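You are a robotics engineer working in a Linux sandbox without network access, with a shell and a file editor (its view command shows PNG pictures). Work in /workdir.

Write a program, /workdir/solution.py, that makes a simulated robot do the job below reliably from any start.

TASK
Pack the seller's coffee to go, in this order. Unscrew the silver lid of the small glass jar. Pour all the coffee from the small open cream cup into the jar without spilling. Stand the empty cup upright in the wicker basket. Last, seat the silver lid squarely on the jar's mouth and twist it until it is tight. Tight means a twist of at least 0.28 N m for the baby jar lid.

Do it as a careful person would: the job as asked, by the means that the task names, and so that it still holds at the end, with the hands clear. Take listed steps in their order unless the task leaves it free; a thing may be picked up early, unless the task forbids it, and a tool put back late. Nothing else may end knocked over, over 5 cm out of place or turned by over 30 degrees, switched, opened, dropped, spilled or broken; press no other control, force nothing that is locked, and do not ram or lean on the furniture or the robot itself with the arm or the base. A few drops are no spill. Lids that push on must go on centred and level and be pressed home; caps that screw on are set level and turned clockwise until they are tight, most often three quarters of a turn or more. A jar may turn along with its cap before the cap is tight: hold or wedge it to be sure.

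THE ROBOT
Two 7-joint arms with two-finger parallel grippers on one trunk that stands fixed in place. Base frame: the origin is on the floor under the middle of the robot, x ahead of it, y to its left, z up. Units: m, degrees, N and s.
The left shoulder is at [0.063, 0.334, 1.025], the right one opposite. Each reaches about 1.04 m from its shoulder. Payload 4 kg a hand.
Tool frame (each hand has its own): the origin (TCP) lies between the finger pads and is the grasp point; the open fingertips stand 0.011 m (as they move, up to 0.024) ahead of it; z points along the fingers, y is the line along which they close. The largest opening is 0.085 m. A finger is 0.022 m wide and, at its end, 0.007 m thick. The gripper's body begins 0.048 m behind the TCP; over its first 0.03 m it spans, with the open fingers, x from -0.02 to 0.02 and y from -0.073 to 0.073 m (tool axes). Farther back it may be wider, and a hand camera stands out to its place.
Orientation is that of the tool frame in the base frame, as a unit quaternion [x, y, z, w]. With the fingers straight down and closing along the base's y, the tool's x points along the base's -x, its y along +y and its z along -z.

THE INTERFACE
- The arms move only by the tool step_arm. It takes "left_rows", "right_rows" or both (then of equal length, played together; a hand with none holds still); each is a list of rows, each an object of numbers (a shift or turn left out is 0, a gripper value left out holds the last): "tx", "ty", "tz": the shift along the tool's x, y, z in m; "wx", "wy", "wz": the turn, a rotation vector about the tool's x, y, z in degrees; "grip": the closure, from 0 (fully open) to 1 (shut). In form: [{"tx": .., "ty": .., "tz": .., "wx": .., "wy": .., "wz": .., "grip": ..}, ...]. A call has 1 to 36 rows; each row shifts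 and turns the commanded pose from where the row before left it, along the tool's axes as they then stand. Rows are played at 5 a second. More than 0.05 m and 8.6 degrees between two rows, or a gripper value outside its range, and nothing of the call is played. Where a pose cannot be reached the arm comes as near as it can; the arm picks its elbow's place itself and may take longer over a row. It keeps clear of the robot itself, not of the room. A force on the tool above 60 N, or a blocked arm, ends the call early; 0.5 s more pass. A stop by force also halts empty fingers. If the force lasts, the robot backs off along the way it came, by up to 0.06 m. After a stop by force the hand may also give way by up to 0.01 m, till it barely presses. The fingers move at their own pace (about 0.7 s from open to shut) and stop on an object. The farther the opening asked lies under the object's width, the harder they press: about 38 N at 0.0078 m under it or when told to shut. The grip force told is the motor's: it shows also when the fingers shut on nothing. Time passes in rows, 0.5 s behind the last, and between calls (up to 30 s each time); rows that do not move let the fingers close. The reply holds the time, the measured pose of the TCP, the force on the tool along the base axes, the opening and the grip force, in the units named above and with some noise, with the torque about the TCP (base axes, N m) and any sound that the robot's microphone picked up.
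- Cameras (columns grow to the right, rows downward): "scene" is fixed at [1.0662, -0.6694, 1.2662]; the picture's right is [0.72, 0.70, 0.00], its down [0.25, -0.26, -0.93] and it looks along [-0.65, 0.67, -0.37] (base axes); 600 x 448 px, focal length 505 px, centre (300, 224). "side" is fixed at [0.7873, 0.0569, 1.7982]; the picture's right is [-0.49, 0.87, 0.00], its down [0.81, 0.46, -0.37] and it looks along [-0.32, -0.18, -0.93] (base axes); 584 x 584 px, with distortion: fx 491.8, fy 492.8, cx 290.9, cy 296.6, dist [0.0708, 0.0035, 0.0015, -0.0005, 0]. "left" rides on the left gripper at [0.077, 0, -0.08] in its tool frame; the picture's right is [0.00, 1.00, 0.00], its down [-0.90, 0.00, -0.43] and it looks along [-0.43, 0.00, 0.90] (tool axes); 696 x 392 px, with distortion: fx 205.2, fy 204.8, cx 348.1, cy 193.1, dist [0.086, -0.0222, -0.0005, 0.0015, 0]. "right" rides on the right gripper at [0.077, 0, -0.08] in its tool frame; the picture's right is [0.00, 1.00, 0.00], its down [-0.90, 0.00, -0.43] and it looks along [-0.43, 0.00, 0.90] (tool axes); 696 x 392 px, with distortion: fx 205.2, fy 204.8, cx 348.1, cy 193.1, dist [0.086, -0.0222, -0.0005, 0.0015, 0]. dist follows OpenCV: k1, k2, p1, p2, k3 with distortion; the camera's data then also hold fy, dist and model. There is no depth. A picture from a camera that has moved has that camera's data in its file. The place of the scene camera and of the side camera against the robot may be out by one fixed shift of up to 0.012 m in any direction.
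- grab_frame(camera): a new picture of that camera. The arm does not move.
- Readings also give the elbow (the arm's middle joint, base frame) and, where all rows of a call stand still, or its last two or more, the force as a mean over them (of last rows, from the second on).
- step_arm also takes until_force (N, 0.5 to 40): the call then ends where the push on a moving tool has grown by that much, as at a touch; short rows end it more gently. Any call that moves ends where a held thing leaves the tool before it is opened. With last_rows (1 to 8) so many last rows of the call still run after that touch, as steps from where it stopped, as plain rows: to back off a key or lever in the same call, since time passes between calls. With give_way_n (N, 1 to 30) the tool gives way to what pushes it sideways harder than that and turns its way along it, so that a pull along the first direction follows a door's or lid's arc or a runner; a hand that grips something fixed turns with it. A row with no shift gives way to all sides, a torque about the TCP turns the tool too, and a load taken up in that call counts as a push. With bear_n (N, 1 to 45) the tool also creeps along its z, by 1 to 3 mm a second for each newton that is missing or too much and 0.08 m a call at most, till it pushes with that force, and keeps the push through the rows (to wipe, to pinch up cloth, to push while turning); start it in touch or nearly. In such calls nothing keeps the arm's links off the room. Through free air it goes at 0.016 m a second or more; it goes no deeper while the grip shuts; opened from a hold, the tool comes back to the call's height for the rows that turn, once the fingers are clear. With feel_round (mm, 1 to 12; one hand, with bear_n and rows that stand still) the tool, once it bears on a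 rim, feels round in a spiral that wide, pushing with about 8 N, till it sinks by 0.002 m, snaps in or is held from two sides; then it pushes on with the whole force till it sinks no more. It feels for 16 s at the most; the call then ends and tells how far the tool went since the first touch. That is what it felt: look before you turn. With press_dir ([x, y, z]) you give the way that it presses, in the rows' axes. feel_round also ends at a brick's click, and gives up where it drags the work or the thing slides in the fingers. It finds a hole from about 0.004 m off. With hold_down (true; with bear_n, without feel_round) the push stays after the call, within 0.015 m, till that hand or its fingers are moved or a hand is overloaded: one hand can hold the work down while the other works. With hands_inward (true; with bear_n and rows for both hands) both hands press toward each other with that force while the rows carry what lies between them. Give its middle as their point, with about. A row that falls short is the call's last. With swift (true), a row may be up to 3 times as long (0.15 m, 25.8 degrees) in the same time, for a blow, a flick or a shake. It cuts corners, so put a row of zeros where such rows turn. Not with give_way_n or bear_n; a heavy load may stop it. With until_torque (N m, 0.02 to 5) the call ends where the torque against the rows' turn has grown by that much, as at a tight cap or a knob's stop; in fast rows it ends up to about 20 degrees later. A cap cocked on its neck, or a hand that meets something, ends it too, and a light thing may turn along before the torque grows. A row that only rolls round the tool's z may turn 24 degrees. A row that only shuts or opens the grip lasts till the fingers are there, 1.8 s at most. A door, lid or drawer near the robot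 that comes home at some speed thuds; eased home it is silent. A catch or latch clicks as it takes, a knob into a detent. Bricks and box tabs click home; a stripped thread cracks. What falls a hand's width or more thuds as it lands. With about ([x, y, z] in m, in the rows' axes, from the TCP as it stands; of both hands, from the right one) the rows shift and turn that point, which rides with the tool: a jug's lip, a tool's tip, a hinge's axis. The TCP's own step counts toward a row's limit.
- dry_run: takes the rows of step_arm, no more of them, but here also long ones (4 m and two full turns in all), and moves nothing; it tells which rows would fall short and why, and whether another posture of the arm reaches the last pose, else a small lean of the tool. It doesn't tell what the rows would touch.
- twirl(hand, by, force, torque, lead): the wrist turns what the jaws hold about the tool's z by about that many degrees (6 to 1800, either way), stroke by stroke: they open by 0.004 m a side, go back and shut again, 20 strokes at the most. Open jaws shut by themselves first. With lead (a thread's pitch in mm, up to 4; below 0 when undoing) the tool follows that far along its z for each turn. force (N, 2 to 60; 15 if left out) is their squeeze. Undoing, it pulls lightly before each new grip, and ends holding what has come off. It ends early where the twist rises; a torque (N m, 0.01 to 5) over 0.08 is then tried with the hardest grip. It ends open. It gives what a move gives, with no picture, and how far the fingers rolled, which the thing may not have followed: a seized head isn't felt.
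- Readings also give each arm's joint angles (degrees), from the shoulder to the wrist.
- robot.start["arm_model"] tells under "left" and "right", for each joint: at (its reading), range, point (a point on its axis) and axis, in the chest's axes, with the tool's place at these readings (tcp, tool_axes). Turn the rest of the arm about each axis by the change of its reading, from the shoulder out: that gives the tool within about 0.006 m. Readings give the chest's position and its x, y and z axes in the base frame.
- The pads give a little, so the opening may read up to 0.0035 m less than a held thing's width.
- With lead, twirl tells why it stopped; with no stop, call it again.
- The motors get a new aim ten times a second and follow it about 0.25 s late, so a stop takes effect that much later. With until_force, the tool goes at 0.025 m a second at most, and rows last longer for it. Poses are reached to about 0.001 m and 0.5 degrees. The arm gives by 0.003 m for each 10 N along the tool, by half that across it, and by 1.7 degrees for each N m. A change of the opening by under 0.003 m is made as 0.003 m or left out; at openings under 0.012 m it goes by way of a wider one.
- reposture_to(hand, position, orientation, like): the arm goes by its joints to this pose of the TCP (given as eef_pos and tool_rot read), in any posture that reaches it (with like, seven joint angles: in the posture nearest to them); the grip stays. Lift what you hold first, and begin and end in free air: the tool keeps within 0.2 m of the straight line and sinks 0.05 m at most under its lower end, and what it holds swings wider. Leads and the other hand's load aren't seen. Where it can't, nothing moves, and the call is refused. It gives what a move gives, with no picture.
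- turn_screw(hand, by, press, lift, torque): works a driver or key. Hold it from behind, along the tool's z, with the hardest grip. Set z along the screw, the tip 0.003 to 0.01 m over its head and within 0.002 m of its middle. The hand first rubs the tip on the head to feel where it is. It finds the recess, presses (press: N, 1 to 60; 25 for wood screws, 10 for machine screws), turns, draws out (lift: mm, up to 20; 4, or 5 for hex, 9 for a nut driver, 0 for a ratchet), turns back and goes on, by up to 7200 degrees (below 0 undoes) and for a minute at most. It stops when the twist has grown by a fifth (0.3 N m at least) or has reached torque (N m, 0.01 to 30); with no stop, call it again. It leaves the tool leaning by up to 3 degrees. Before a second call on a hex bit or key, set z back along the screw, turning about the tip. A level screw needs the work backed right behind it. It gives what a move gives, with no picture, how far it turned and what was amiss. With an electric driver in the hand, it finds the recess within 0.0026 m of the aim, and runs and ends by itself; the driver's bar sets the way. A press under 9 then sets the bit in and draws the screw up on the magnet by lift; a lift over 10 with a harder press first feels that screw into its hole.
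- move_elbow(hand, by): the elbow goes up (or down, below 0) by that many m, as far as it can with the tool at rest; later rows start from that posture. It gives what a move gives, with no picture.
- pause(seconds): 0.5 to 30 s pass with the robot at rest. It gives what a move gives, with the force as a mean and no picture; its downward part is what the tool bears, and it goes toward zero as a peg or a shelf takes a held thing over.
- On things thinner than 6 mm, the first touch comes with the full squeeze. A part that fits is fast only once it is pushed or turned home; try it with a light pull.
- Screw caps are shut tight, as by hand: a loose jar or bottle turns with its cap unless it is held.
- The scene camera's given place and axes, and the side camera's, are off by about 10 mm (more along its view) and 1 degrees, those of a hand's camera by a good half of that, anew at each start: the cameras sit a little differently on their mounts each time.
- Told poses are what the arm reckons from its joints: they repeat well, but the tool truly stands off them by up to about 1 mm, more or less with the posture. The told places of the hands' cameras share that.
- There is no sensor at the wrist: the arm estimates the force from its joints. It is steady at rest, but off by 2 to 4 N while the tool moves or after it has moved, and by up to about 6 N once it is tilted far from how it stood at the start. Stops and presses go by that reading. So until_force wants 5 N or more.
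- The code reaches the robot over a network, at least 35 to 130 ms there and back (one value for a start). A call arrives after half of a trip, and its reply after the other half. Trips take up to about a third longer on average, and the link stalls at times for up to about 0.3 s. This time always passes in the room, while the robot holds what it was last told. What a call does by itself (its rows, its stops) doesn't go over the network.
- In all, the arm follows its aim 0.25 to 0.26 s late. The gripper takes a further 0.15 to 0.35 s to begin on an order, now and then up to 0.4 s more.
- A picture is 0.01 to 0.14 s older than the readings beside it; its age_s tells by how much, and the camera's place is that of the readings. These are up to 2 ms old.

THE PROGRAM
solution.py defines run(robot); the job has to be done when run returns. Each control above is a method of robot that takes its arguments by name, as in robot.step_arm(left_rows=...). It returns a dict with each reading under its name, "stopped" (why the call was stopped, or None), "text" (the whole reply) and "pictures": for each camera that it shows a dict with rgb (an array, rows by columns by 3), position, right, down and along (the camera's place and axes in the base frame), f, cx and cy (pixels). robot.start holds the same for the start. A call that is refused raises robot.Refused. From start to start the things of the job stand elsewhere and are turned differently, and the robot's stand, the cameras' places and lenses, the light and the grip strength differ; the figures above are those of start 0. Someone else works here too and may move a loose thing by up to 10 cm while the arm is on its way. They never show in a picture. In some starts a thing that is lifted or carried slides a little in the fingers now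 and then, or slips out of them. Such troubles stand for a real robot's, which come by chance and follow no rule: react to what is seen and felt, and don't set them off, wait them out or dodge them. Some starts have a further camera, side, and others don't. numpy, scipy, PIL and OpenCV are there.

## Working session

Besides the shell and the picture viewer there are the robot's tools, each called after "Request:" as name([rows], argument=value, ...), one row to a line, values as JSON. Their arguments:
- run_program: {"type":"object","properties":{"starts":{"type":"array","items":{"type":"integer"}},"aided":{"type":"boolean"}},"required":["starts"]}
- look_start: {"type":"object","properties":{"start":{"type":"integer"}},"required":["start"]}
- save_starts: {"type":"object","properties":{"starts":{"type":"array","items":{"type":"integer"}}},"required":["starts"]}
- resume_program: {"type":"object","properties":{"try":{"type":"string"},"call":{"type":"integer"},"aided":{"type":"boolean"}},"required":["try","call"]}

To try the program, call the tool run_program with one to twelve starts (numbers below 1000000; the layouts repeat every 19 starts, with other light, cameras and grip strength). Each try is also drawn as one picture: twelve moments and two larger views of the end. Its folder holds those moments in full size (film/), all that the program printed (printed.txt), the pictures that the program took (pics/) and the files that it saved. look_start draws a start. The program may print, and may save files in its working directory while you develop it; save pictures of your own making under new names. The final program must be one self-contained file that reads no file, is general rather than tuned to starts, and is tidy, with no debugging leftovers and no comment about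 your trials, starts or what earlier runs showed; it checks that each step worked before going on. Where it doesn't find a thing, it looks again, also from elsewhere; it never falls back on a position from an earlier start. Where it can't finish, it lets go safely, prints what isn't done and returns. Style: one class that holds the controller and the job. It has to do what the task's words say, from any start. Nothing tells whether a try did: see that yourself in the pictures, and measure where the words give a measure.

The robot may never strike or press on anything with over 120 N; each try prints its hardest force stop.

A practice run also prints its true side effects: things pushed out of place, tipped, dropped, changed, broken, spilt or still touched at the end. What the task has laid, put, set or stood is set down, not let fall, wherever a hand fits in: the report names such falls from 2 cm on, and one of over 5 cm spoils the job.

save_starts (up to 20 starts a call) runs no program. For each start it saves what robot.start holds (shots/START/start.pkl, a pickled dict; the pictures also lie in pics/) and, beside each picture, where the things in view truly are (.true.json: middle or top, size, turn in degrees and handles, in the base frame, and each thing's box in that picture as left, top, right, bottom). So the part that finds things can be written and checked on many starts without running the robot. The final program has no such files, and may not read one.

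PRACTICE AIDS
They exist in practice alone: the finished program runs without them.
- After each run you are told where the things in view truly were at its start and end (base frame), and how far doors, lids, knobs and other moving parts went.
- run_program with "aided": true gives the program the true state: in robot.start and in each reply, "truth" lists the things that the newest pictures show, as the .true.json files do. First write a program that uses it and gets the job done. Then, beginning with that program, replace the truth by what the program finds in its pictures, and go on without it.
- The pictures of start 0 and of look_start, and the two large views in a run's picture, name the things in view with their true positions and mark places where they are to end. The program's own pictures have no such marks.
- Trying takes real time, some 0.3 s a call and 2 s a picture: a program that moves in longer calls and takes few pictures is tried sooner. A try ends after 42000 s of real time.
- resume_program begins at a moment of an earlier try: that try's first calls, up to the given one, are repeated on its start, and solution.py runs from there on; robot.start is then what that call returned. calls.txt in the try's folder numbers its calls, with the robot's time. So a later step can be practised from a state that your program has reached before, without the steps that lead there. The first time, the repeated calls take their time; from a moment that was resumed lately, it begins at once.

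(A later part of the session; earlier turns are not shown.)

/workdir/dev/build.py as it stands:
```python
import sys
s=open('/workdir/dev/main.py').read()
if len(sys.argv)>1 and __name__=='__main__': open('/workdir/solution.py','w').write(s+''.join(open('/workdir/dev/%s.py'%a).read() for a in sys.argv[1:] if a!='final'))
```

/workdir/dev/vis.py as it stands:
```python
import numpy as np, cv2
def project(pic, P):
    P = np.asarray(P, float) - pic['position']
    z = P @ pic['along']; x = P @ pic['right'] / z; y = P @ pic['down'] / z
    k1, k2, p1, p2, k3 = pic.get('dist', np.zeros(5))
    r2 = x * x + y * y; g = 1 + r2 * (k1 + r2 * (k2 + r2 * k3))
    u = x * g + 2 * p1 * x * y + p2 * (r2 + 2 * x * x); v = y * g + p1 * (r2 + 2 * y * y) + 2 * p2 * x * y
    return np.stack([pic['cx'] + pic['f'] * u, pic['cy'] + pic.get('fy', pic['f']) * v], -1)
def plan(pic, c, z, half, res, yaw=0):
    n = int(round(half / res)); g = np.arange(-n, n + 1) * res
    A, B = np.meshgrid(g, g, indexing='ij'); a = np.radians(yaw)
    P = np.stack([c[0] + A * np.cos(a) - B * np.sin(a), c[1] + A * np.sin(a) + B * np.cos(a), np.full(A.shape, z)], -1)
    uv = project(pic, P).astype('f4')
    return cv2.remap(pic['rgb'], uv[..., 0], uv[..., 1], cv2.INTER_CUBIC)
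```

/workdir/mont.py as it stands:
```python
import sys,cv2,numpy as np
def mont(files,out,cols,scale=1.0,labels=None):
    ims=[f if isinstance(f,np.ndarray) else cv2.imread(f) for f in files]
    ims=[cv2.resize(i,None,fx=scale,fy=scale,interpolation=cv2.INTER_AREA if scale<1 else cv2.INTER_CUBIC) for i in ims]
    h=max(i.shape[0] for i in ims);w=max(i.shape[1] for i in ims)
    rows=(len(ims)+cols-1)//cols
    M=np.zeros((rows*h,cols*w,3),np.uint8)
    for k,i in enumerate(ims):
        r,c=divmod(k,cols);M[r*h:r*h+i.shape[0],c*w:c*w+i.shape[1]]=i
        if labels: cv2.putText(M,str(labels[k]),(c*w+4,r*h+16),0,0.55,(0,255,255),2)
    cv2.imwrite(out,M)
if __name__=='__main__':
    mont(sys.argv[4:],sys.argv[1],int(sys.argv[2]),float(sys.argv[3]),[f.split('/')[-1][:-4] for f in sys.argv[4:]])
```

Request:
run_program(starts=[112,113,114,115,116,117,118,119,120,121,122,123])

```text
start 112: the program ran to its end; ended at 363 s after 193 calls; force stops 0; side effects: none; picture: runs/027_start112/film.png
truly, at the start (base frame, m): baby jar middle [0.63, -0.15, 0.831], turned 180.0 degrees; snack cup middle [0.573, -0.385, 0.826], turned 49.0 degrees; wicker basket top [0.586, 0.099, 0.807], turned 102.0 degrees; wicker basket middle [0.586, 0.099, 0.841], turned 102.0 degrees; baby jar lid middle [0.63, -0.15, 0.858], turned 180.0 degrees; scale power switch middle [0.764, 0.052, 0.822], slid to 0.0 (shut 0.0, open 0.008); coin middle [0.76, 0.15, 0.801], turned 180.0 degrees
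truly, at the end (base frame, m): baby jar middle [0.628, -0.153, 0.831], turned -176.0 degrees; snack cup middle [0.607, 0.105, 0.833], turned 114.0 degrees; wicker basket top [0.586, 0.099, 0.807], turned 102.0 degrees; baby jar lid middle [0.628, -0.153, 0.858], turned -129.0 degrees; pepper-labeled shaker flap middle [0.766, -0.178, 0.865], turned to -0.0 degrees (shut 0.0, open 120.0); salt-labeled shaker flap middle [0.77, -0.267, 0.865], turned to -0.0 degrees (shut 0.0, open 120.0); pepper-labeled shaker top middle [0.79, -0.18, 0.858], turned 175.0 degrees; pepper-labeled shaker middle [0.79, -0.18, 0.83], turned 175.0 degrees; kitchen scale tare button middle [0.764, -0.07, 0.819], slid to -0.0 (shut 0.0, open 0.002); salt-labeled shaker top middle [0.79, -0.265, 0.858], turned -176.0 degrees; salt-labeled shaker middle [0.79, -0.265, 0.83], turned -176.0 degrees; wicker basket middle [0.586, 0.099, 0.841], turned 102.0 degrees; scale power switch middle [0.764, 0.052, 0.822], slid to 0.0 (shut 0.0, open 0.008); kitchen scale middle [0.85, -0.015, 0.809], turned -90.0 degrees; serving bowl middle [0.81, -0.415, 0.83], turned 180.0 degrees; coin middle [0.76, 0.15, 0.801], turned 180.0 degrees
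truly, parts that move: scale power switch slides from 0 (shut) to 8 (open) mm: 0 at the start, 0 to 0 on the way, 0 at the end; salt-labeled shaker flap turns from 0 (shut) to 120 (open) degrees: -0 at the start, -0 to -0 on the way, -0 at the end; pepper-labeled shaker flap turns from 0 (shut) to 120 (open) degrees: -0 at the start, -0 to -0 on the way, -0 at the end; kitchen scale tare button slides from 0 (shut) to 2 (open) mm: -0 at the start, -0 to -0 on the way, -0 at the end; dial turns from 0 (shut) to 355 (open) degrees: 0 at the start, 0 to 0 on the way, 0 at the end
The coffee is packed.

start 113: the program ran to its end; ended at 366 s after 194 calls; force stops 0; side effects: none; picture: runs/027_start113/film.png
truly, at the start (base frame, m): baby jar middle [0.68, -0.05, 0.831], turned 180.0 degrees; snack cup middle [0.717, -0.236, 0.826], turned -143.0 degrees; wicker basket top [0.619, 0.305, 0.807], turned -112.0 degrees; baby jar lid middle [0.68, -0.05, 0.858], turned 180.0 degrees
truly, at the end (base frame, m): baby jar middle [0.678, -0.05, 0.831], turned -175.0 degrees; snack cup middle [0.622, 0.327, 0.833], turned -116.0 degrees; wicker basket top [0.619, 0.305, 0.807], turned -112.0 degrees; baby jar lid middle [0.678, -0.05, 0.858], turned -131.0 degrees; pepper-labeled shaker flap middle [0.816, -0.078, 0.865], turned to -0.0 degrees (shut 0.0, open 120.0); salt-labeled shaker flap middle [0.82, -0.167, 0.865], turned to -0.0 degrees (shut 0.0, open 120.0); pepper-labeled shaker top middle [0.84, -0.08, 0.858], turned 175.0 degrees; pepper-labeled shaker middle [0.84, -0.08, 0.83], turned 175.0 degrees; kitchen scale tare button middle [0.814, 0.03, 0.819], slid to -0.0 (shut 0.0, open 0.002); salt-labeled shaker top middle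 [0.84, -0.165, 0.858], turned -176.0 degrees; salt-labeled shaker middle [0.84, -0.165, 0.83], turned -176.0 degrees; scale power switch middle [0.814, 0.152, 0.822], slid to 0.0 (shut 0.0, open 0.008); kitchen scale middle [0.9, 0.085, 0.809], turned -90.0 degrees; serving bowl middle [0.86, -0.315, 0.83], turned 180.0 degrees; coin middle [0.81, 0.25, 0.801], turned 180.0 degrees; wicker basket middle [0.619, 0.305, 0.841], turned -112.0 degrees
truly, parts that move: salt-labeled shaker flap turns from 0 (shut) to 120 (open) degrees: -0 at the start, -0 to -0 on the way, -0 at the end; pepper-labeled shaker flap turns from 0 (shut) to 120 (open) degrees: -0 at the start, -0 to -0 on the way, -0 at the end; kitchen scale tare button slides from 0 (shut) to 2 (open) mm: -0 at the start, -0 to -0 on the way, -0 at the end; scale power switch slides from 0 (shut) to 8 (open) mm: 0 at the start, 0 to 0 on the way, 0 at the end; dial turns from 0 (shut) to 355 (open) degrees: 0 at the start, 0 to 0 on the way, 0 at the end; spray bottle trigger turns from 0 (shut) to 20 (open) degrees: -0 at the start, -0 to -0 on the way, -0 at the end
The coffee is packed.

start 114: the program ran to its end; ended at 191 s after 91 calls; force stops 0; side effects: none; picture: runs/027_start114/film.png
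truly, at the start (base frame, m): baby jar middle [0.63, -0.15, 0.831], turned 180.0 degrees; snack cup middle [0.696, -0.38, 0.826], turned 164.0 degrees; wicker basket top [0.549, 0.137, 0.807], turned -104.0 degrees; wicker basket middle [0.549, 0.137, 0.841], turned -104.0 degrees
truly, at the end (base frame, m): baby jar middle [0.63, -0.15, 0.831], turned 180.0 degrees; snack cup middle [0.696, -0.38, 0.826], turned 164.0 degrees; wicker basket top [0.549, 0.137, 0.807], turned -104.0 degrees; baby jar lid middle [0.63, -0.15, 0.858], turned 180.0 degrees; pepper-labeled shaker flap middle [0.766, -0.178, 0.865], turned to -0.0 degrees (shut 0.0, open 120.0); pepper-labeled shaker top middle [0.79, -0.18, 0.858], turned 175.0 degrees; salt-labeled shaker flap middle [0.77, -0.267, 0.865], turned to -0.0 degrees (shut 0.0, open 120.0); kitchen scale tare button middle [0.764, -0.07, 0.819], slid to -0.0 (shut 0.0, open 0.002); pepper-labeled shaker middle [0.79, -0.18, 0.83], turned 175.0 degrees; salt-labeled shaker top middle [0.79, -0.265, 0.858], turned -176.0 degrees; salt-labeled shaker middle [0.79, -0.265, 0.83], turned -176.0 degrees; scale power switch middle [0.764, 0.052, 0.822], slid to 0.0 (shut 0.0, open 0.008); kitchen scale middle [0.85, -0.015, 0.809], turned -90.0 degrees; wicker basket middle [0.549, 0.137, 0.841], turned -104.0 degrees; serving bowl middle [0.81, -0.415, 0.83], turned 180.0 degrees; coin middle [0.76, 0.15, 0.801], turned 180.0 degrees
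truly, parts that move: salt-labeled shaker flap turns from 0 (shut) to 120 (open) degrees: -0 at the start, -0 to -0 on the way, -0 at the end; pepper-labeled shaker flap turns from 0 (shut) to 120 (open) degrees: -0 at the start, -0 to -0 on the way, -0 at the end; kitchen scale tare button slides from 0 (shut) to 2 (open) mm: -0 at the start, -0 to -0 on the way, -0 at the end; scale power switch slides from 0 (shut) to 8 (open) mm: 0 at the start, 0 to 0 on the way, 0 at the end
Trouble: the jar was not seen from all sides.
Trouble: the jar was not seen from all sides.
Trouble: the jar was not seen from all sides.
Trouble: the jar was not seen from all sides.
Trouble: the jar was not seen from all sides.
Not done: finding the things, unscrewing the lid, pouring the coffee, standing the cup in the basket, screwing the lid on tight.

start 115: the program ran to its end; ended at 455 s after 257 calls; force stops 0; side effects: none; picture: runs/027_start115/film.png
truly, at the start (base frame, m): baby jar middle [0.63, -0.1, 0.831], turned 180.0 degrees; snack cup middle [0.533, -0.411, 0.826], turned 49.0 degrees; wicker basket top [0.547, 0.383, 0.807], turned -178.0 degrees
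truly, at the end (base frame, m): baby jar middle [0.612, -0.13, 0.831], turned 179.0 degrees; snack cup middle [0.564, 0.392, 0.833], turned 116.0 degrees; wicker basket top [0.547, 0.383, 0.807], turned -178.0 degrees; baby jar lid middle [0.612, -0.13, 0.858], turned -2.0 degrees; pepper-labeled shaker flap middle [0.766, -0.128, 0.865], turned to -0.0 degrees (shut 0.0, open 120.0); salt-labeled shaker flap middle [0.77, -0.217, 0.865], turned to -0.0 degrees (shut 0.0, open 120.0); pepper-labeled shaker top middle [0.79, -0.13, 0.858], turned 175.0 degrees; pepper-labeled shaker middle [0.79, -0.13, 0.83], turned 175.0 degrees; salt-labeled shaker top middle [0.79, -0.215, 0.858], turned -176.0 degrees; salt-labeled shaker middle [0.79, -0.215, 0.83], turned -176.0 degrees; kitchen scale tare button middle [0.764, -0.02, 0.819], slid to -0.0 (shut 0.0, open 0.002); scale power switch middle [0.764, 0.102, 0.822], slid to 0.0 (shut 0.0, open 0.008); serving bowl middle [0.81, -0.365, 0.83], turned 180.0 degrees; kitchen scale middle [0.85, 0.035, 0.809], turned -90.0 degrees; coin middle [0.76, 0.2, 0.801], turned 180.0 degrees; wicker basket middle [0.547, 0.383, 0.841], turned -178.0 degrees
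truly, parts that move: salt-labeled shaker flap turns from 0 (shut) to 120 (open) degrees: -0 at the start, -0 to -0 on the way, -0 at the end; pepper-labeled shaker flap turns from 0 (shut) to 120 (open) degrees: -0 at the start, -0 to -0 on the way, -0 at the end; kitchen scale tare button slides from 0 (shut) to 2 (open) mm: -0 at the start, -0 to -0 on the way, -0 at the end; scale power switch slides from 0 (shut) to 8 (open) mm: 0 at the start, 0 to 0 on the way, 0 at the end; dial turns from 0 (shut) to 355 (open) degrees: 0 at the start, 0 to 0 on the way, 0 at the end; spray bottle trigger turns from 0 (shut) to 20 (open) degrees: -0 at the start, -0 to -0 on the way, -0 at the end
Trouble: the lid slipped out of the fingers.
The coffee is packed.

start 116: the program ran to its end; ended at 376 s after 210 calls; force stops 0; side effects: none; picture: runs/027_start116/film.png
truly, at the start (base frame, m): baby jar middle [0.63, -0.15, 0.831], turned 180.0 degrees; snack cup middle [0.495, -0.339, 0.826], turned 112.0 degrees; wicker basket top [0.568, 0.055, 0.807], turned 92.0 degrees; wicker basket middle [0.568, 0.055, 0.841], turned 92.0 degrees
truly, at the end (base frame, m): baby jar middle [0.611, -0.181, 0.831], turned 175.0 degrees; snack cup middle [0.573, 0.066, 0.833], turned -126.0 degrees; wicker basket top [0.568, 0.055, 0.807], turned 92.0 degrees; baby jar lid middle [0.611, -0.181, 0.858], turned -134.0 degrees; pepper-labeled shaker flap middle [0.766, -0.178, 0.865], turned to -0.0 degrees (shut 0.0, open 120.0); salt-labeled shaker flap middle [0.77, -0.267, 0.865], turned to -0.0 degrees (shut 0.0, open 120.0); pepper-labeled shaker top middle [0.79, -0.18, 0.858], turned 175.0 degrees; pepper-labeled shaker middle [0.79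, -0.18, 0.83], turned 175.0 degrees; salt-labeled shaker top middle [0.79, -0.265, 0.858], turned -176.0 degrees; salt-labeled shaker middle [0.79, -0.265, 0.83], turned -176.0 degrees; kitchen scale tare button middle [0.764, -0.07, 0.819], slid to -0.0 (shut 0.0, open 0.002); wicker basket middle [0.568, 0.055, 0.841], turned 92.0 degrees; scale power switch middle [0.764, 0.052, 0.822], slid to 0.0 (shut 0.0, open 0.008); serving bowl middle [0.81, -0.415, 0.83], turned 180.0 degrees; kitchen scale middle [0.85, -0.015, 0.809], turned -90.0 degrees; coin middle [0.76, 0.15, 0.801], turned 180.0 degrees
truly, parts that move: salt-labeled shaker flap turns from 0 (shut) to 120 (open) degrees: -0 at the start, -0 to -0 on the way, -0 at the end; pepper-labeled shaker flap turns from 0 (shut) to 120 (open) degrees: -0 at the start, -0 to -0 on the way, -0 at the end; kitchen scale tare button slides from 0 (shut) to 2 (open) mm: -0 at the start, -0 to -0 on the way, -0 at the end; scale power switch slides from 0 (shut) to 8 (open) mm: 0 at the start, 0 to 0 on the way, 0 at the end; dial turns from 0 (shut) to 355 (open) degrees: 0 at the start, 0 to 0 on the way, 0 at the end
The coffee is packed.

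start 117: the program ran to its end; ended at 355 s after 196 calls; force stops 0; side effects: none; picture: runs/027_start117/film.png
truly, at the start (base frame, m): baby jar middle [0.63, -0.05, 0.831], turned 180.0 degrees; snack cup middle [0.59, -0.155, 0.826], turned -26.0 degrees; wicker basket top [0.579, 0.214, 0.807], turned 180.0 degrees; baby jar lid middle [0.63, -0.05, 0.858], turned 180.0 degrees; wicker basket middle [0.579, 0.214, 0.841], turned 180.0 degrees; salt-labeled shaker flap middle [0.77, -0.167, 0.865], turned to -0.0 degrees (shut 0.0, open 120.0); pepper-labeled shaker flap middle [0.766, -0.078, 0.865], turned to -0.0 degrees (shut 0.0, open 120.0); salt-labeled shaker top middle [0.79, -0.165, 0.858], turned -176.0 degrees
truly, at the end (base frame, m): baby jar middle [0.631, -0.049, 0.831], turned -177.0 degrees; snack cup middle [0.589, 0.224, 0.833], turned -43.0 degrees; wicker basket top [0.579, 0.214, 0.807], turned 180.0 degrees; baby jar lid middle [0.631, -0.049, 0.858], turned -139.0 degrees; pepper-labeled shaker flap middle [0.766, -0.078, 0.865], turned to -0.0 degrees (shut 0.0, open 120.0); salt-labeled shaker flap middle [0.77, -0.167, 0.865], turned to -0.0 degrees (shut 0.0, open 120.0); pepper-labeled shaker top middle [0.79, -0.08, 0.858], turned 175.0 degrees; pepper-labeled shaker middle [0.79, -0.08, 0.83], turned 175.0 degrees; kitchen scale tare button middle [0.764, 0.03, 0.819], slid to -0.0 (shut 0.0, open 0.002); salt-labeled shaker top middle [0.79, -0.165, 0.858], turned -176.0 degrees; salt-labeled shaker middle [0.79, -0.165, 0.83], turned -176.0 degrees; scale power switch middle [0.764, 0.152, 0.822], slid to 0.0 (shut 0.0, open 0.008); wicker basket middle [0.579, 0.214, 0.841], turned 180.0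 degrees; kitchen scale middle [0.85, 0.085, 0.809], turned -90.0 degrees; serving bowl middle [0.81, -0.315, 0.83], turned 180.0 degrees; coin middle [0.76, 0.25, 0.801], turned 180.0 degrees
truly, parts that move: salt-labeled shaker flap turns from 0 (shut) to 120 (open) degrees: -0 at the start, -0 to -0 on the way, -0 at the end; pepper-labeled shaker flap turns from 0 (shut) to 120 (open) degrees: -0 at the start, -0 to -0 on the way, -0 at the end; kitchen scale tare button slides from 0 (shut) to 2 (open) mm: -0 at the start, -0 to -0 on the way, -0 at the end; scale power switch slides from 0 (shut) to 8 (open) mm: 0 at the start, 0 to 0 on the way, 0 at the end; dial turns from 0 (shut) to 355 (open) degrees: 0 at the start, 0 to 0 on the way, 0 at the end
The coffee is packed.

start 118: the program ran to its end; ended at 343 s after 193 calls; force stops 0; side effects: none; picture: runs/027_start118/film.png
truly, at the start (base frame, m): baby jar middle [0.63, -0.15, 0.831], turned 180.0 degrees; snack cup middle [0.654, -0.448, 0.826], turned -125.0 degrees; wicker basket top [0.555, 0.141, 0.807], turned 102.0 degrees; wicker basket middle [0.555, 0.141, 0.841], turned 102.0 degrees; baby jar lid middle [0.63, -0.15, 0.858], turned 180.0 degrees
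truly, at the end (base frame, m): baby jar middle [0.629, -0.15, 0.831], turned -179.0 degrees; snack cup middle [0.572, 0.153, 0.833], turned -61.0 degrees; wicker basket top [0.555, 0.141, 0.807], turned 102.0 degrees; baby jar lid middle [0.629, -0.15, 0.858], turned -110.0 degrees; pepper-labeled shaker flap middle [0.766, -0.178, 0.865], turned to -0.0 degrees (shut 0.0, open 120.0); salt-labeled shaker flap middle [0.77, -0.267, 0.865], turned to -0.0 degrees (shut 0.0, open 120.0); pepper-labeled shaker top middle [0.79, -0.18, 0.858], turned 175.0 degrees; pepper-labeled shaker middle [0.79, -0.18, 0.83], turned 175.0 degrees; kitchen scale tare button middle [0.764, -0.07, 0.819], slid to -0.0 (shut 0.0, open 0.002); salt-labeled shaker top middle [0.79, -0.265, 0.858], turned -176.0 degrees; salt-labeled shaker middle [0.79, -0.265, 0.83], turned -176.0 degrees; scale power switch middle [0.764, 0.052, 0.822], slid to 0.0 (shut 0.0, open 0.008); kitchen scale middle [0.85, -0.015, 0.809], turned -90.0 degrees; wicker basket middle [0.555, 0.141, 0.841], turned 102.0 degrees; serving bowl middle [0.81, -0.415, 0.83], turned 180.0 degrees; coin middle [0.76, 0.15, 0.801], turned 180.0 degrees
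truly, parts that move: salt-labeled shaker flap turns from 0 (shut) to 120 (open) degrees: -0 at the start, -0 to -0 on the way, -0 at the end; pepper-labeled shaker flap turns from 0 (shut) to 120 (open) degrees: -0 at the start, -0 to -0 on the way, -0 at the end; kitchen scale tare button slides from 0 (shut) to 2 (open) mm: -0 at the start, -0 to -0 on the way, -0 at the end; scale power switch slides from 0 (shut) to 8 (open) mm: 0 at the start, 0 to 0 on the way, 0 at the end; dial turns from 0 (shut) to 355 (open) degrees: 0 at the start, 0 to 0 on the way, 0 at the end
The coffee is packed.

start 119: the program ran to its end; ended at 447 s after 251 calls; force stops 0; side effects: none; picture: runs/027_start119/film.png
truly, at the start (base frame, m): baby jar middle [0.63, -0.1, 0.831], turned 180.0 degrees; snack cup middle [0.644, -0.328, 0.826], turned 124.0 degrees; wicker basket top [0.565, 0.219, 0.807], turned 68.0 degrees; wicker basket middle [0.565, 0.219, 0.841], turned 68.0 degrees; baby jar lid middle [0.63, -0.1, 0.858], turned 180.0 degrees; scale power switch middle [0.764, 0.102, 0.822], slid to 0.0 (shut 0.0, open 0.008)
truly, at the end (base frame, m): baby jar middle [0.629, -0.099, 0.831], turned -175.0 degrees; snack cup middle [0.561, 0.217, 0.833], turned 153.0 degrees; wicker basket top [0.565, 0.219, 0.807], turned 68.0 degrees; wicker basket middle [0.565, 0.219, 0.841], turned 68.0 degrees; baby jar lid middle [0.578, -0.091, 0.829], turned 82.0 degrees; scale power switch middle [0.764, 0.102, 0.822], slid to 0.0 (shut 0.0, open 0.008); coin middle [0.76, 0.2, 0.801], turned 180.0 degrees; coin middle [0.76, 0.245, 0.801], turned -110.0 degrees; kitchen scale tare button middle [0.764, -0.02, 0.819], slid to -0.0 (shut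 0.0, open 0.002); pepper-labeled shaker flap middle [0.766, -0.128, 0.865], turned to -0.0 degrees (shut 0.0, open 120.0); sponge middle [0.78, 0.34, 0.816]; kitchen scale middle [0.85, 0.035, 0.809], turned -90.0 degrees; pepper-labeled shaker top middle [0.79, -0.13, 0.858], turned 175.0 degrees; rubber stamp middle [0.87, 0.24, 0.839], turned -90.0 degrees
truly, parts that move: scale power switch slides from 0 (shut) to 8 (open) mm: 0 at the start, 0 to 0 on the way, 0 at the end; salt-labeled shaker flap turns from 0 (shut) to 120 (open) degrees: -0 at the start, -0 to -0 on the way, -0 at the end; pepper-labeled shaker flap turns from 0 (shut) to 120 (open) degrees: -0 at the start, -0 to -0 on the way, -0 at the end; kitchen scale tare button slides from 0 (shut) to 2 (open) mm: -0 at the start, -0 to -0 on the way, -0 at the end; dial turns from 0 (shut) to 355 (open) degrees: 0 at the start, 0 to 0 on the way, 0 at the end
Trouble: the right hand missed the lid.
Trouble: the lid is nowhere to be seen.
Trouble: the lid is nowhere to be seen.
Trouble: the lid is nowhere to be seen.
Trouble: the lid is nowhere to be seen.
Not done: screwing the lid on tight.

start 120: the program ran to its end; ended at 353 s after 194 calls; force stops 0; side effects: none; picture: runs/027_start120/film.png
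truly, at the start (base frame, m): baby jar middle [0.68, -0.05, 0.831], turned 180.0 degrees; snack cup middle [0.611, -0.192, 0.826], turned 140.0 degrees; wicker basket top [0.62, 0.245, 0.807], turned 89.0 degrees; wicker basket middle [0.62, 0.245, 0.841], turned 89.0 degrees; baby jar lid middle [0.68, -0.05, 0.858], turned 180.0 degrees
truly, at the end (base frame, m): baby jar middle [0.679, -0.049, 0.831], turned -178.0 degrees; snack cup middle [0.627, 0.257, 0.833], turned 136.0 degrees; wicker basket top [0.62, 0.245, 0.807], turned 89.0 degrees; baby jar lid middle [0.679, -0.049, 0.858], turned -130.0 degrees; pepper-labeled shaker flap middle [0.816, -0.078, 0.865], turned to -0.0 degrees (shut 0.0, open 120.0); salt-labeled shaker flap middle [0.82, -0.167, 0.865], turned to -0.0 degrees (shut 0.0, open 120.0); pepper-labeled shaker top middle [0.84, -0.08, 0.858], turned 175.0 degrees; pepper-labeled shaker middle [0.84, -0.08, 0.83], turned 175.0 degrees; kitchen scale tare button middle [0.814, 0.03, 0.819], slid to -0.0 (shut 0.0, open 0.002); salt-labeled shaker top middle [0.84, -0.165, 0.858], turned -176.0 degrees; salt-labeled shaker middle [0.84, -0.165, 0.83], turned -176.0 degrees; scale power switch middle [0.814, 0.152, 0.822], slid to 0.0 (shut 0.0, open 0.008); kitchen scale middle [0.9, 0.085, 0.809], turned -90.0 degrees; wicker basket middle [0.62, 0.245, 0.841], turned 89.0 degrees; serving bowl middle [0.86, -0.315, 0.83], turned 180.0 degrees; coin middle [0.81, 0.25, 0.801], turned 180.0 degrees
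truly, parts that move: salt-labeled shaker flap turns from 0 (shut) to 120 (open) degrees: -0 at the start, -0 to -0 on the way, -0 at the end; pepper-labeled shaker flap turns from 0 (shut) to 120 (open) degrees: -0 at the start, -0 to -0 on the way, -0 at the end; kitchen scale tare button slides from 0 (shut) to 2 (open) mm: -0 at the start, -0 to -0 on the way, -0 at the end; scale power switch slides from 0 (shut) to 8 (open) mm: 0 at the start, 0 to 0 on the way, 0 at the end; dial turns from 0 (shut) to 355 (open) degrees: 0 at the start, 0 to 0 on the way, 0 at the end
The coffee is packed.

start 121: the program ran to its end; ended at 347 s after 193 calls; force stops 0; side effects: none; picture: runs/027_start121/film.png
truly, at the start (base frame, m): baby jar middle [0.63, -0.1, 0.831], turned 180.0 degrees; snack cup middle [0.64, -0.203, 0.826], turned 49.0 degrees; wicker basket top [0.572, 0.214, 0.807], turned 175.0 degrees; baby jar lid middle [0.63, -0.1, 0.858], turned 180.0 degrees; wicker basket middle [0.572, 0.214, 0.841], turned 175.0 degrees; salt-labeled shaker flap middle [0.77, -0.216, 0.865], turned to -0.0 degrees (shut 0.0, open 120.0); pepper-labeled shaker flap middle [0.766, -0.128, 0.865], turned to -0.0 degrees (shut 0.0, open 120.0)
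truly, at the end (base frame, m): baby jar middle [0.63, -0.1, 0.831], turned -179.0 degrees; snack cup middle [0.582, 0.217, 0.833], turned 17.0 degrees; wicker basket top [0.572, 0.214, 0.807], turned 175.0 degrees; baby jar lid middle [0.63, -0.1, 0.858], turned -110.0 degrees; pepper-labeled shaker flap middle [0.766, -0.128, 0.865], turned to -0.0 degrees (shut 0.0, open 120.0); salt-labeled shaker flap middle [0.77, -0.216, 0.865], turned to -0.0 degrees (shut 0.0, open 120.0); pepper-labeled shaker top middle [0.79, -0.13, 0.858], turned 175.0 degrees; pepper-labeled shaker middle [0.79, -0.13, 0.83], turned 175.0 degrees; kitchen scale tare button middle [0.764, -0.02, 0.819], slid to -0.0 (shut 0.0, open 0.002); salt-labeled shaker top middle [0.79, -0.215, 0.858], turned -176.0 degrees; salt-labeled shaker middle [0.79, -0.215, 0.83], turned -176.0 degrees; scale power switch middle [0.764, 0.102, 0.822], slid to 0.0 (shut 0.0, open 0.008); kitchen scale middle [0.85, 0.035, 0.809], turned -90.0 degrees; wicker basket middle [0.572, 0.214, 0.841], turned 175.0 degrees; serving bowl middle [0.81, -0.365, 0.83], turned 180.0 degrees; coin middle [0.76, 0.2, 0.801], turned -180.0 degrees
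truly, parts that move: salt-labeled shaker flap turns from 0 (shut) to 120 (open) degrees: -0 at the start, -0 to -0 on the way, -0 at the end; pepper-labeled shaker flap turns from 0 (shut) to 120 (open) degrees: -0 at the start, -0 to -0 on the way, -0 at the end; kitchen scale tare button slides from 0 (shut) to 2 (open) mm: -0 at the start, -0 to -0 on the way, -0 at the end; scale power switch slides from 0 (shut) to 8 (open) mm: 0 at the start, 0 to 0 on the way, 0 at the end; dial turns from 0 (shut) to 355 (open) degrees: 0 at the start, 0 to 0 on the way, 0 at the end
The coffee is packed.

start 122: the program ran to its end; ended at 347 s after 197 calls; force stops 0; side effects: none; picture: runs/027_start122/film.png
truly, at the start (base frame, m): baby jar middle [0.63, -0.1, 0.831], turned 180.0 degrees; snack cup middle [0.665, -0.384, 0.826], turned 93.0 degrees; wicker basket top [0.569, 0.1, 0.807], turned 161.0 degrees; wicker basket middle [0.569, 0.1, 0.841], turned 161.0 degrees; baby jar lid middle [0.63, -0.1, 0.858], turned 180.0 degrees; scale power switch middle [0.764, 0.102, 0.822], slid to 0.0 (shut 0.0, open 0.008); kitchen scale tare button middle [0.764, -0.02, 0.819], slid to -0.0 (shut 0.0, open 0.002)
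truly, at the end (base frame, m): baby jar middle [0.63, -0.105, 0.831], turned 175.0 degrees; snack cup middle [0.575, 0.119, 0.833], turned 160.0 degrees; wicker basket top [0.569, 0.1, 0.807], turned 161.0 degrees; baby jar lid middle [0.63, -0.105, 0.858], turned -144.0 degrees; pepper-labeled shaker flap middle [0.766, -0.128, 0.865], turned to -0.0 degrees (shut 0.0, open 120.0); salt-labeled shaker flap middle [0.77, -0.217, 0.865], turned to -0.0 degrees (shut 0.0, open 120.0); pepper-labeled shaker top middle [0.79, -0.13, 0.858], turned 175.0 degrees; pepper-labeled shaker middle [0.79, -0.13, 0.83], turned 175.0 degrees; kitchen scale tare button middle [0.764, -0.02, 0.819], slid to -0.0 (shut 0.0, open 0.002); salt-labeled shaker top middle [0.79, -0.215, 0.858], turned -176.0 degrees; salt-labeled shaker middle [0.79, -0.215, 0.83], turned -176.0 degrees; wicker basket middle [0.569, 0.1, 0.841], turned 161.0 degrees; scale power switch middle [0.764, 0.102, 0.822], slid to 0.0 (shut 0.0, open 0.008); kitchen scale middle [0.85, 0.035, 0.809], turned -90.0 degrees; serving bowl middle [0.81, -0.365, 0.83], turned 180.0 degrees; coin middle [0.76, 0.2, 0.801], turned 180.0 degrees
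truly, parts that move: scale power switch slides from 0 (shut) to 8 (open) mm: 0 at the start, 0 to 0 on the way, 0 at the end; kitchen scale tare button slides from 0 (shut) to 2 (open) mm: -0 at the start, -0 to -0 on the way, -0 at the end; salt-labeled shaker flap turns from 0 (shut) to 120 (open) degrees: -0 at the start, -0 to -0 on the way, -0 at the end; pepper-labeled shaker flap turns from 0 (shut) to 120 (open) degrees: -0 at the start, -0 to -0 on the way, -0 at the end; dial turns from 0 (shut) to 355 (open) degrees: 0 at the start, 0 to 0 on the way, 0 at the end
The coffee is packed.

start 123: the program ran to its end; ended at 363 s after 196 calls; force stops 0; side effects: none; picture: runs/027_start123/film.png
truly, at the start (base frame, m): baby jar middle [0.68, -0.1, 0.831], turned 180.0 degrees; snack cup middle [0.599, -0.338, 0.826], turned -94.0 degrees; wicker basket top [0.622, 0.272, 0.807], turned 93.0 degrees
truly, at the end (base frame, m): baby jar middle [0.679, -0.102, 0.831], turned -179.0 degrees; snack cup middle [0.626, 0.277, 0.833], turned -43.0 degrees; wicker basket top [0.622, 0.272, 0.807], turned 93.0 degrees; baby jar lid middle [0.679, -0.102, 0.858], turned -110.0 degrees; pepper-labeled shaker flap middle [0.816, -0.128, 0.865], turned to -0.0 degrees (shut 0.0, open 120.0); salt-labeled shaker flap middle [0.82, -0.217, 0.865], turned to -0.0 degrees (shut 0.0, open 120.0); pepper-labeled shaker top middle [0.84, -0.13, 0.858], turned 175.0 degrees; pepper-labeled shaker middle [0.84, -0.13, 0.83], turned 175.0 degrees; kitchen scale tare button middle [0.814, -0.02, 0.819], slid to -0.0 (shut 0.0, open 0.002); salt-labeled shaker top middle [0.84, -0.215, 0.858], turned -176.0 degrees; salt-labeled shaker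 middle [0.84, -0.215, 0.83], turned -176.0 degrees; scale power switch middle [0.814, 0.102, 0.822], slid to 0.0 (shut 0.0, open 0.008); kitchen scale middle [0.9, 0.035, 0.809], turned -90.0 degrees; serving bowl middle [0.86, -0.365, 0.83], turned 180.0 degrees; coin middle [0.81, 0.2, 0.801], turned 180.0 degrees; wicker basket middle [0.622, 0.272, 0.841], turned 93.0 degrees
truly, parts that move: pepper-labeled shaker flap turns from 0 (shut) to 120 (open) degrees: -0 at the start, -0 to -0 on the way, -0 at the end; salt-labeled shaker flap turns from 0 (shut) to 120 (open) degrees: -0 at the start, -0 to -0 on the way, -0 at the end; kitchen scale tare button slides from 0 (shut) to 2 (open) mm: -0 at the start, -0 to -0 on the way, -0 at the end; scale power switch slides from 0 (shut) to 8 (open) mm: 0 at the start, 0 to 0 on the way, 0 at the end; dial turns from 0 (shut) to 355 (open) degrees: 0 at the start, 0 to 0 on the way, 0 at the end; spray bottle trigger turns from 0 (shut) to 20 (open) degrees: -0 at the start, -0 to -0 on the way, -0 at the end
The coffee is packed.
```

```bash
cd /workdir; ls runs/027_start114/pics | head -30; sed -n 1,22p runs/027_start114/calls.txt; python3 - <<'E'
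import cv2,glob,numpy as np
fs=sorted(glob.glob('runs/027_start114/pics/*_right.png'))[1:9]
ims=[cv2.putText(cv2.imread(f),f[-13:],(5,18),0,.6,(0,255,255),1) for f in fs]
cv2.imwrite('/tmp/a.png',np.vstack([np.hstack(ims[i:i+2]) for i in range(0,8,2)]))
E
```

```text
000_left.json
000_left.png
000_right.json
000_right.png
000_scene.json
000_scene.png
000_side.json
000_side.png
005_right.json
005_right.png
007_right.json
007_right.png
010_right.json
010_right.png
012_right.json
012_right.png
015_right.json
015_right.png
018_right.json
018_right.png
021_right.json
021_right.png
023_right.json
023_right.png
028_right.json
028_right.png
031_right.json
031_right.png
033_right.json
033_right.png
1 6.1 s reposture_to
2 13.8 s reposture_to
3 13.8 s grab_frame
4 16.6 s step_arm
5 16.6 s grab_frame
6 19.6 s step_arm
7 19.6 s grab_frame
8 22.8 s step_arm
9 22.8 s grab_frame
10 25.1 s step_arm
11 25.1 s grab_frame
12 32.9 s reposture_to
13 33.0 s grab_frame
14 41.7 s reposture_to
15 41.8 s grab_frame
16 46.5 s reposture_to
17 46.6 s grab_frame
18 47.6 s step_arm
19 48.4 s step_arm
20 50.7 s step_arm
21 50.8 s grab_frame
22 53.5 s step_arm
```

View /tmp/a.png

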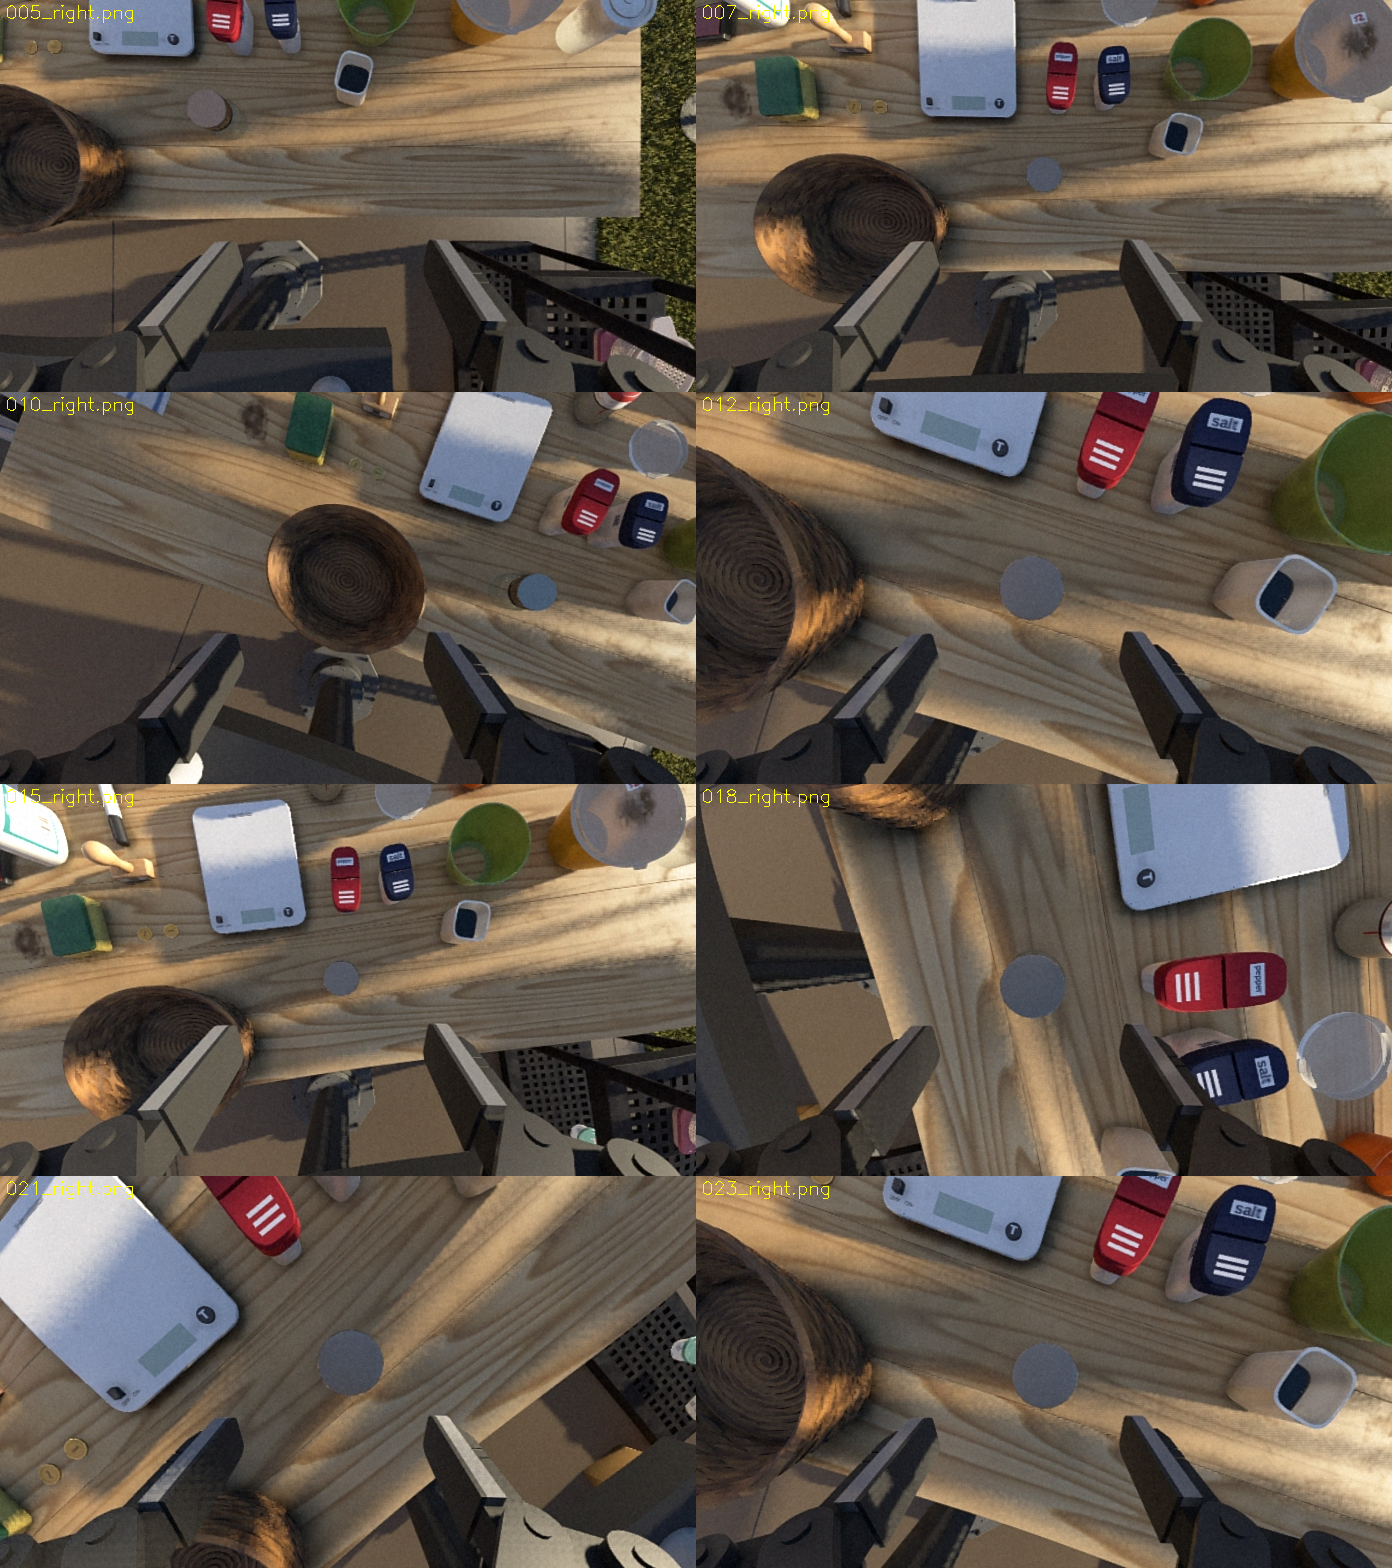

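View /workdir/runs/027_start119/film.png

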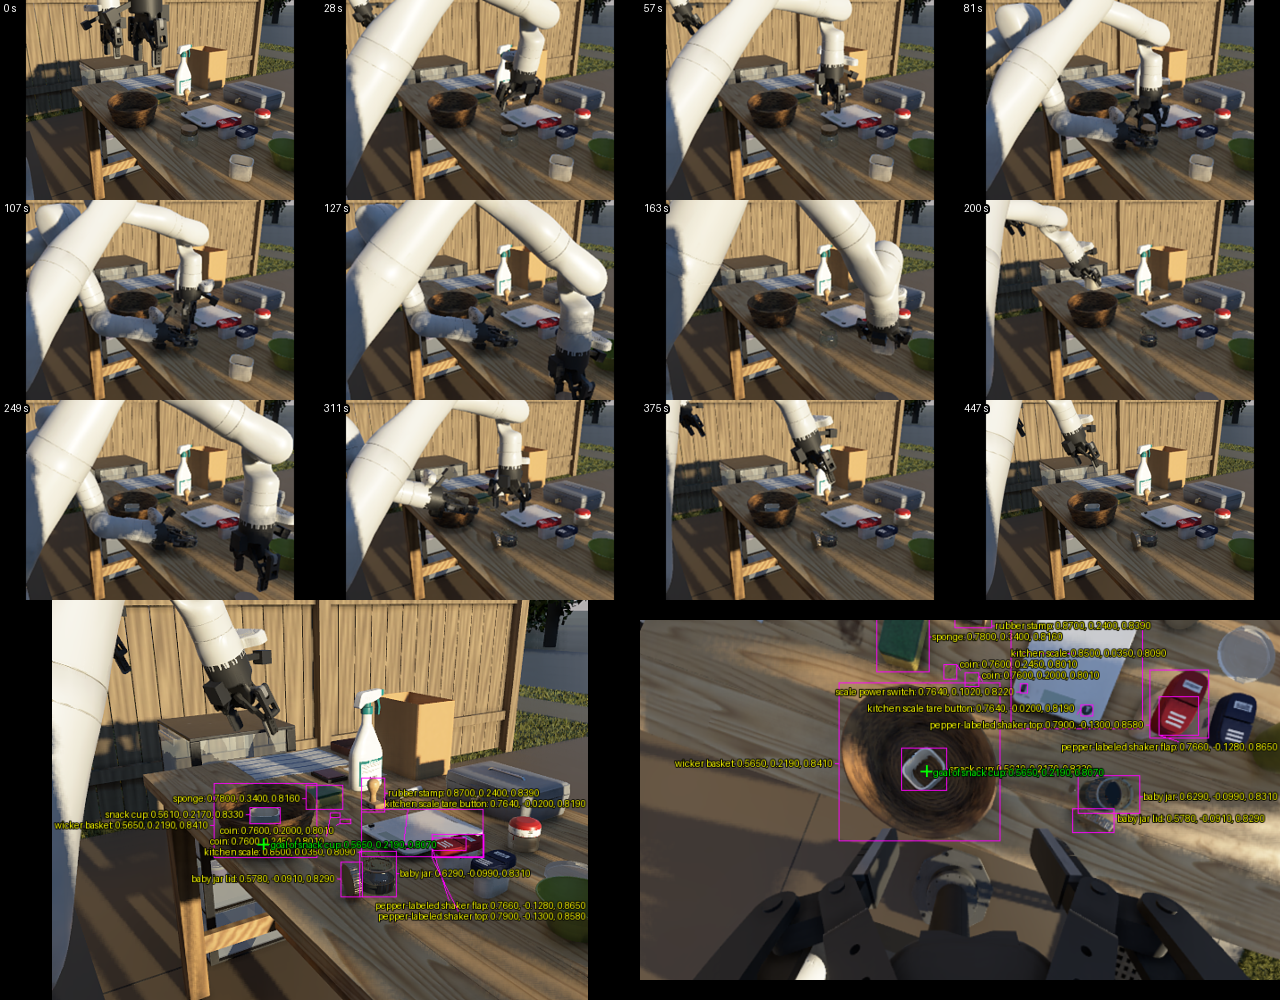

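```bash
cd /workdir && python3 dev/build.py spy && cat dev/data.py && cat runs/027_start114/pics/012_right.json | head -c 700; echo; awk 'NR>=136 && NR<=175' runs/027_start119/calls.txt | tr '\n' ';'
```

```text
import pickle,glob,numpy as np,cv2,sys
sys.path.insert(0,'/workdir'); sys.path.insert(0,'/workdir/dev')
from mont import mont
from vis import project,plan
N={'jar': 'baby jar', 'lid': 'baby jar lid', 'cup': 'snack cup', 'basket': 'wicker basket'}
def runs(pat='01[2-9]'): return {f.split('/')[1]:pickle.load(open(f,'rb')) for f in sorted(glob.glob(f'runs/{pat}*/shots.pkl'))}
{"position": [0.6345, -0.1528, 1.0682], "right": [0.3032, -0.953, -0.0015], "down": [-0.953, -0.3032, -0.0026], "along": [0.002, 0.0023, -1.0], "f": 205.2, "cx": 348.1, "cy": 193.1, "fy": 204.8, "dist": [0.086, -0.0222, -0.0005, 0.0015, 0], "model": "radial", "age_s": 0.031}
136 265.3 s step_arm;137 268.2 s step_arm;138 274.4 s step_arm;139 275.5 s step_arm;140 276.3 s step_arm;141 278.1 s step_arm;142 279.5 s step_arm;143 280.9 s step_arm;144 282.3 s step_arm;145 283.7 s step_arm;146 285.0 s step_arm;147 286.4 s step_arm;148 287.8 s step_arm;149 289.2 s step_arm;150 290.6 s step_arm;151 291.9 s step_arm;152 293.1 s step_arm;153 296.1 s step_arm;154 301.7 s step_arm;155 303.8 s step_arm;156 304.6 s step_arm;157 305.8 s step_arm;158 306.6 s step_arm;159 307.8 s step_arm;160 310.6 s step_arm;161 315.0 s step_arm;162 315.8 s step_arm;163 317.2 s step_arm;164 317.3 s grab_frame;165 317.6 s grab_frame;166 320.0 s step_arm;167 320.1 s grab_frame;168 322.0 s step_arm;169 322.1 s grab_frame;170 324.7 s step_arm;171 324.7 s grab_frame;172 326.2 s step_arm;173 326.3 s grab_frame;174 330.8 s reposture_to;175 330.9 s grab_frame;
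```

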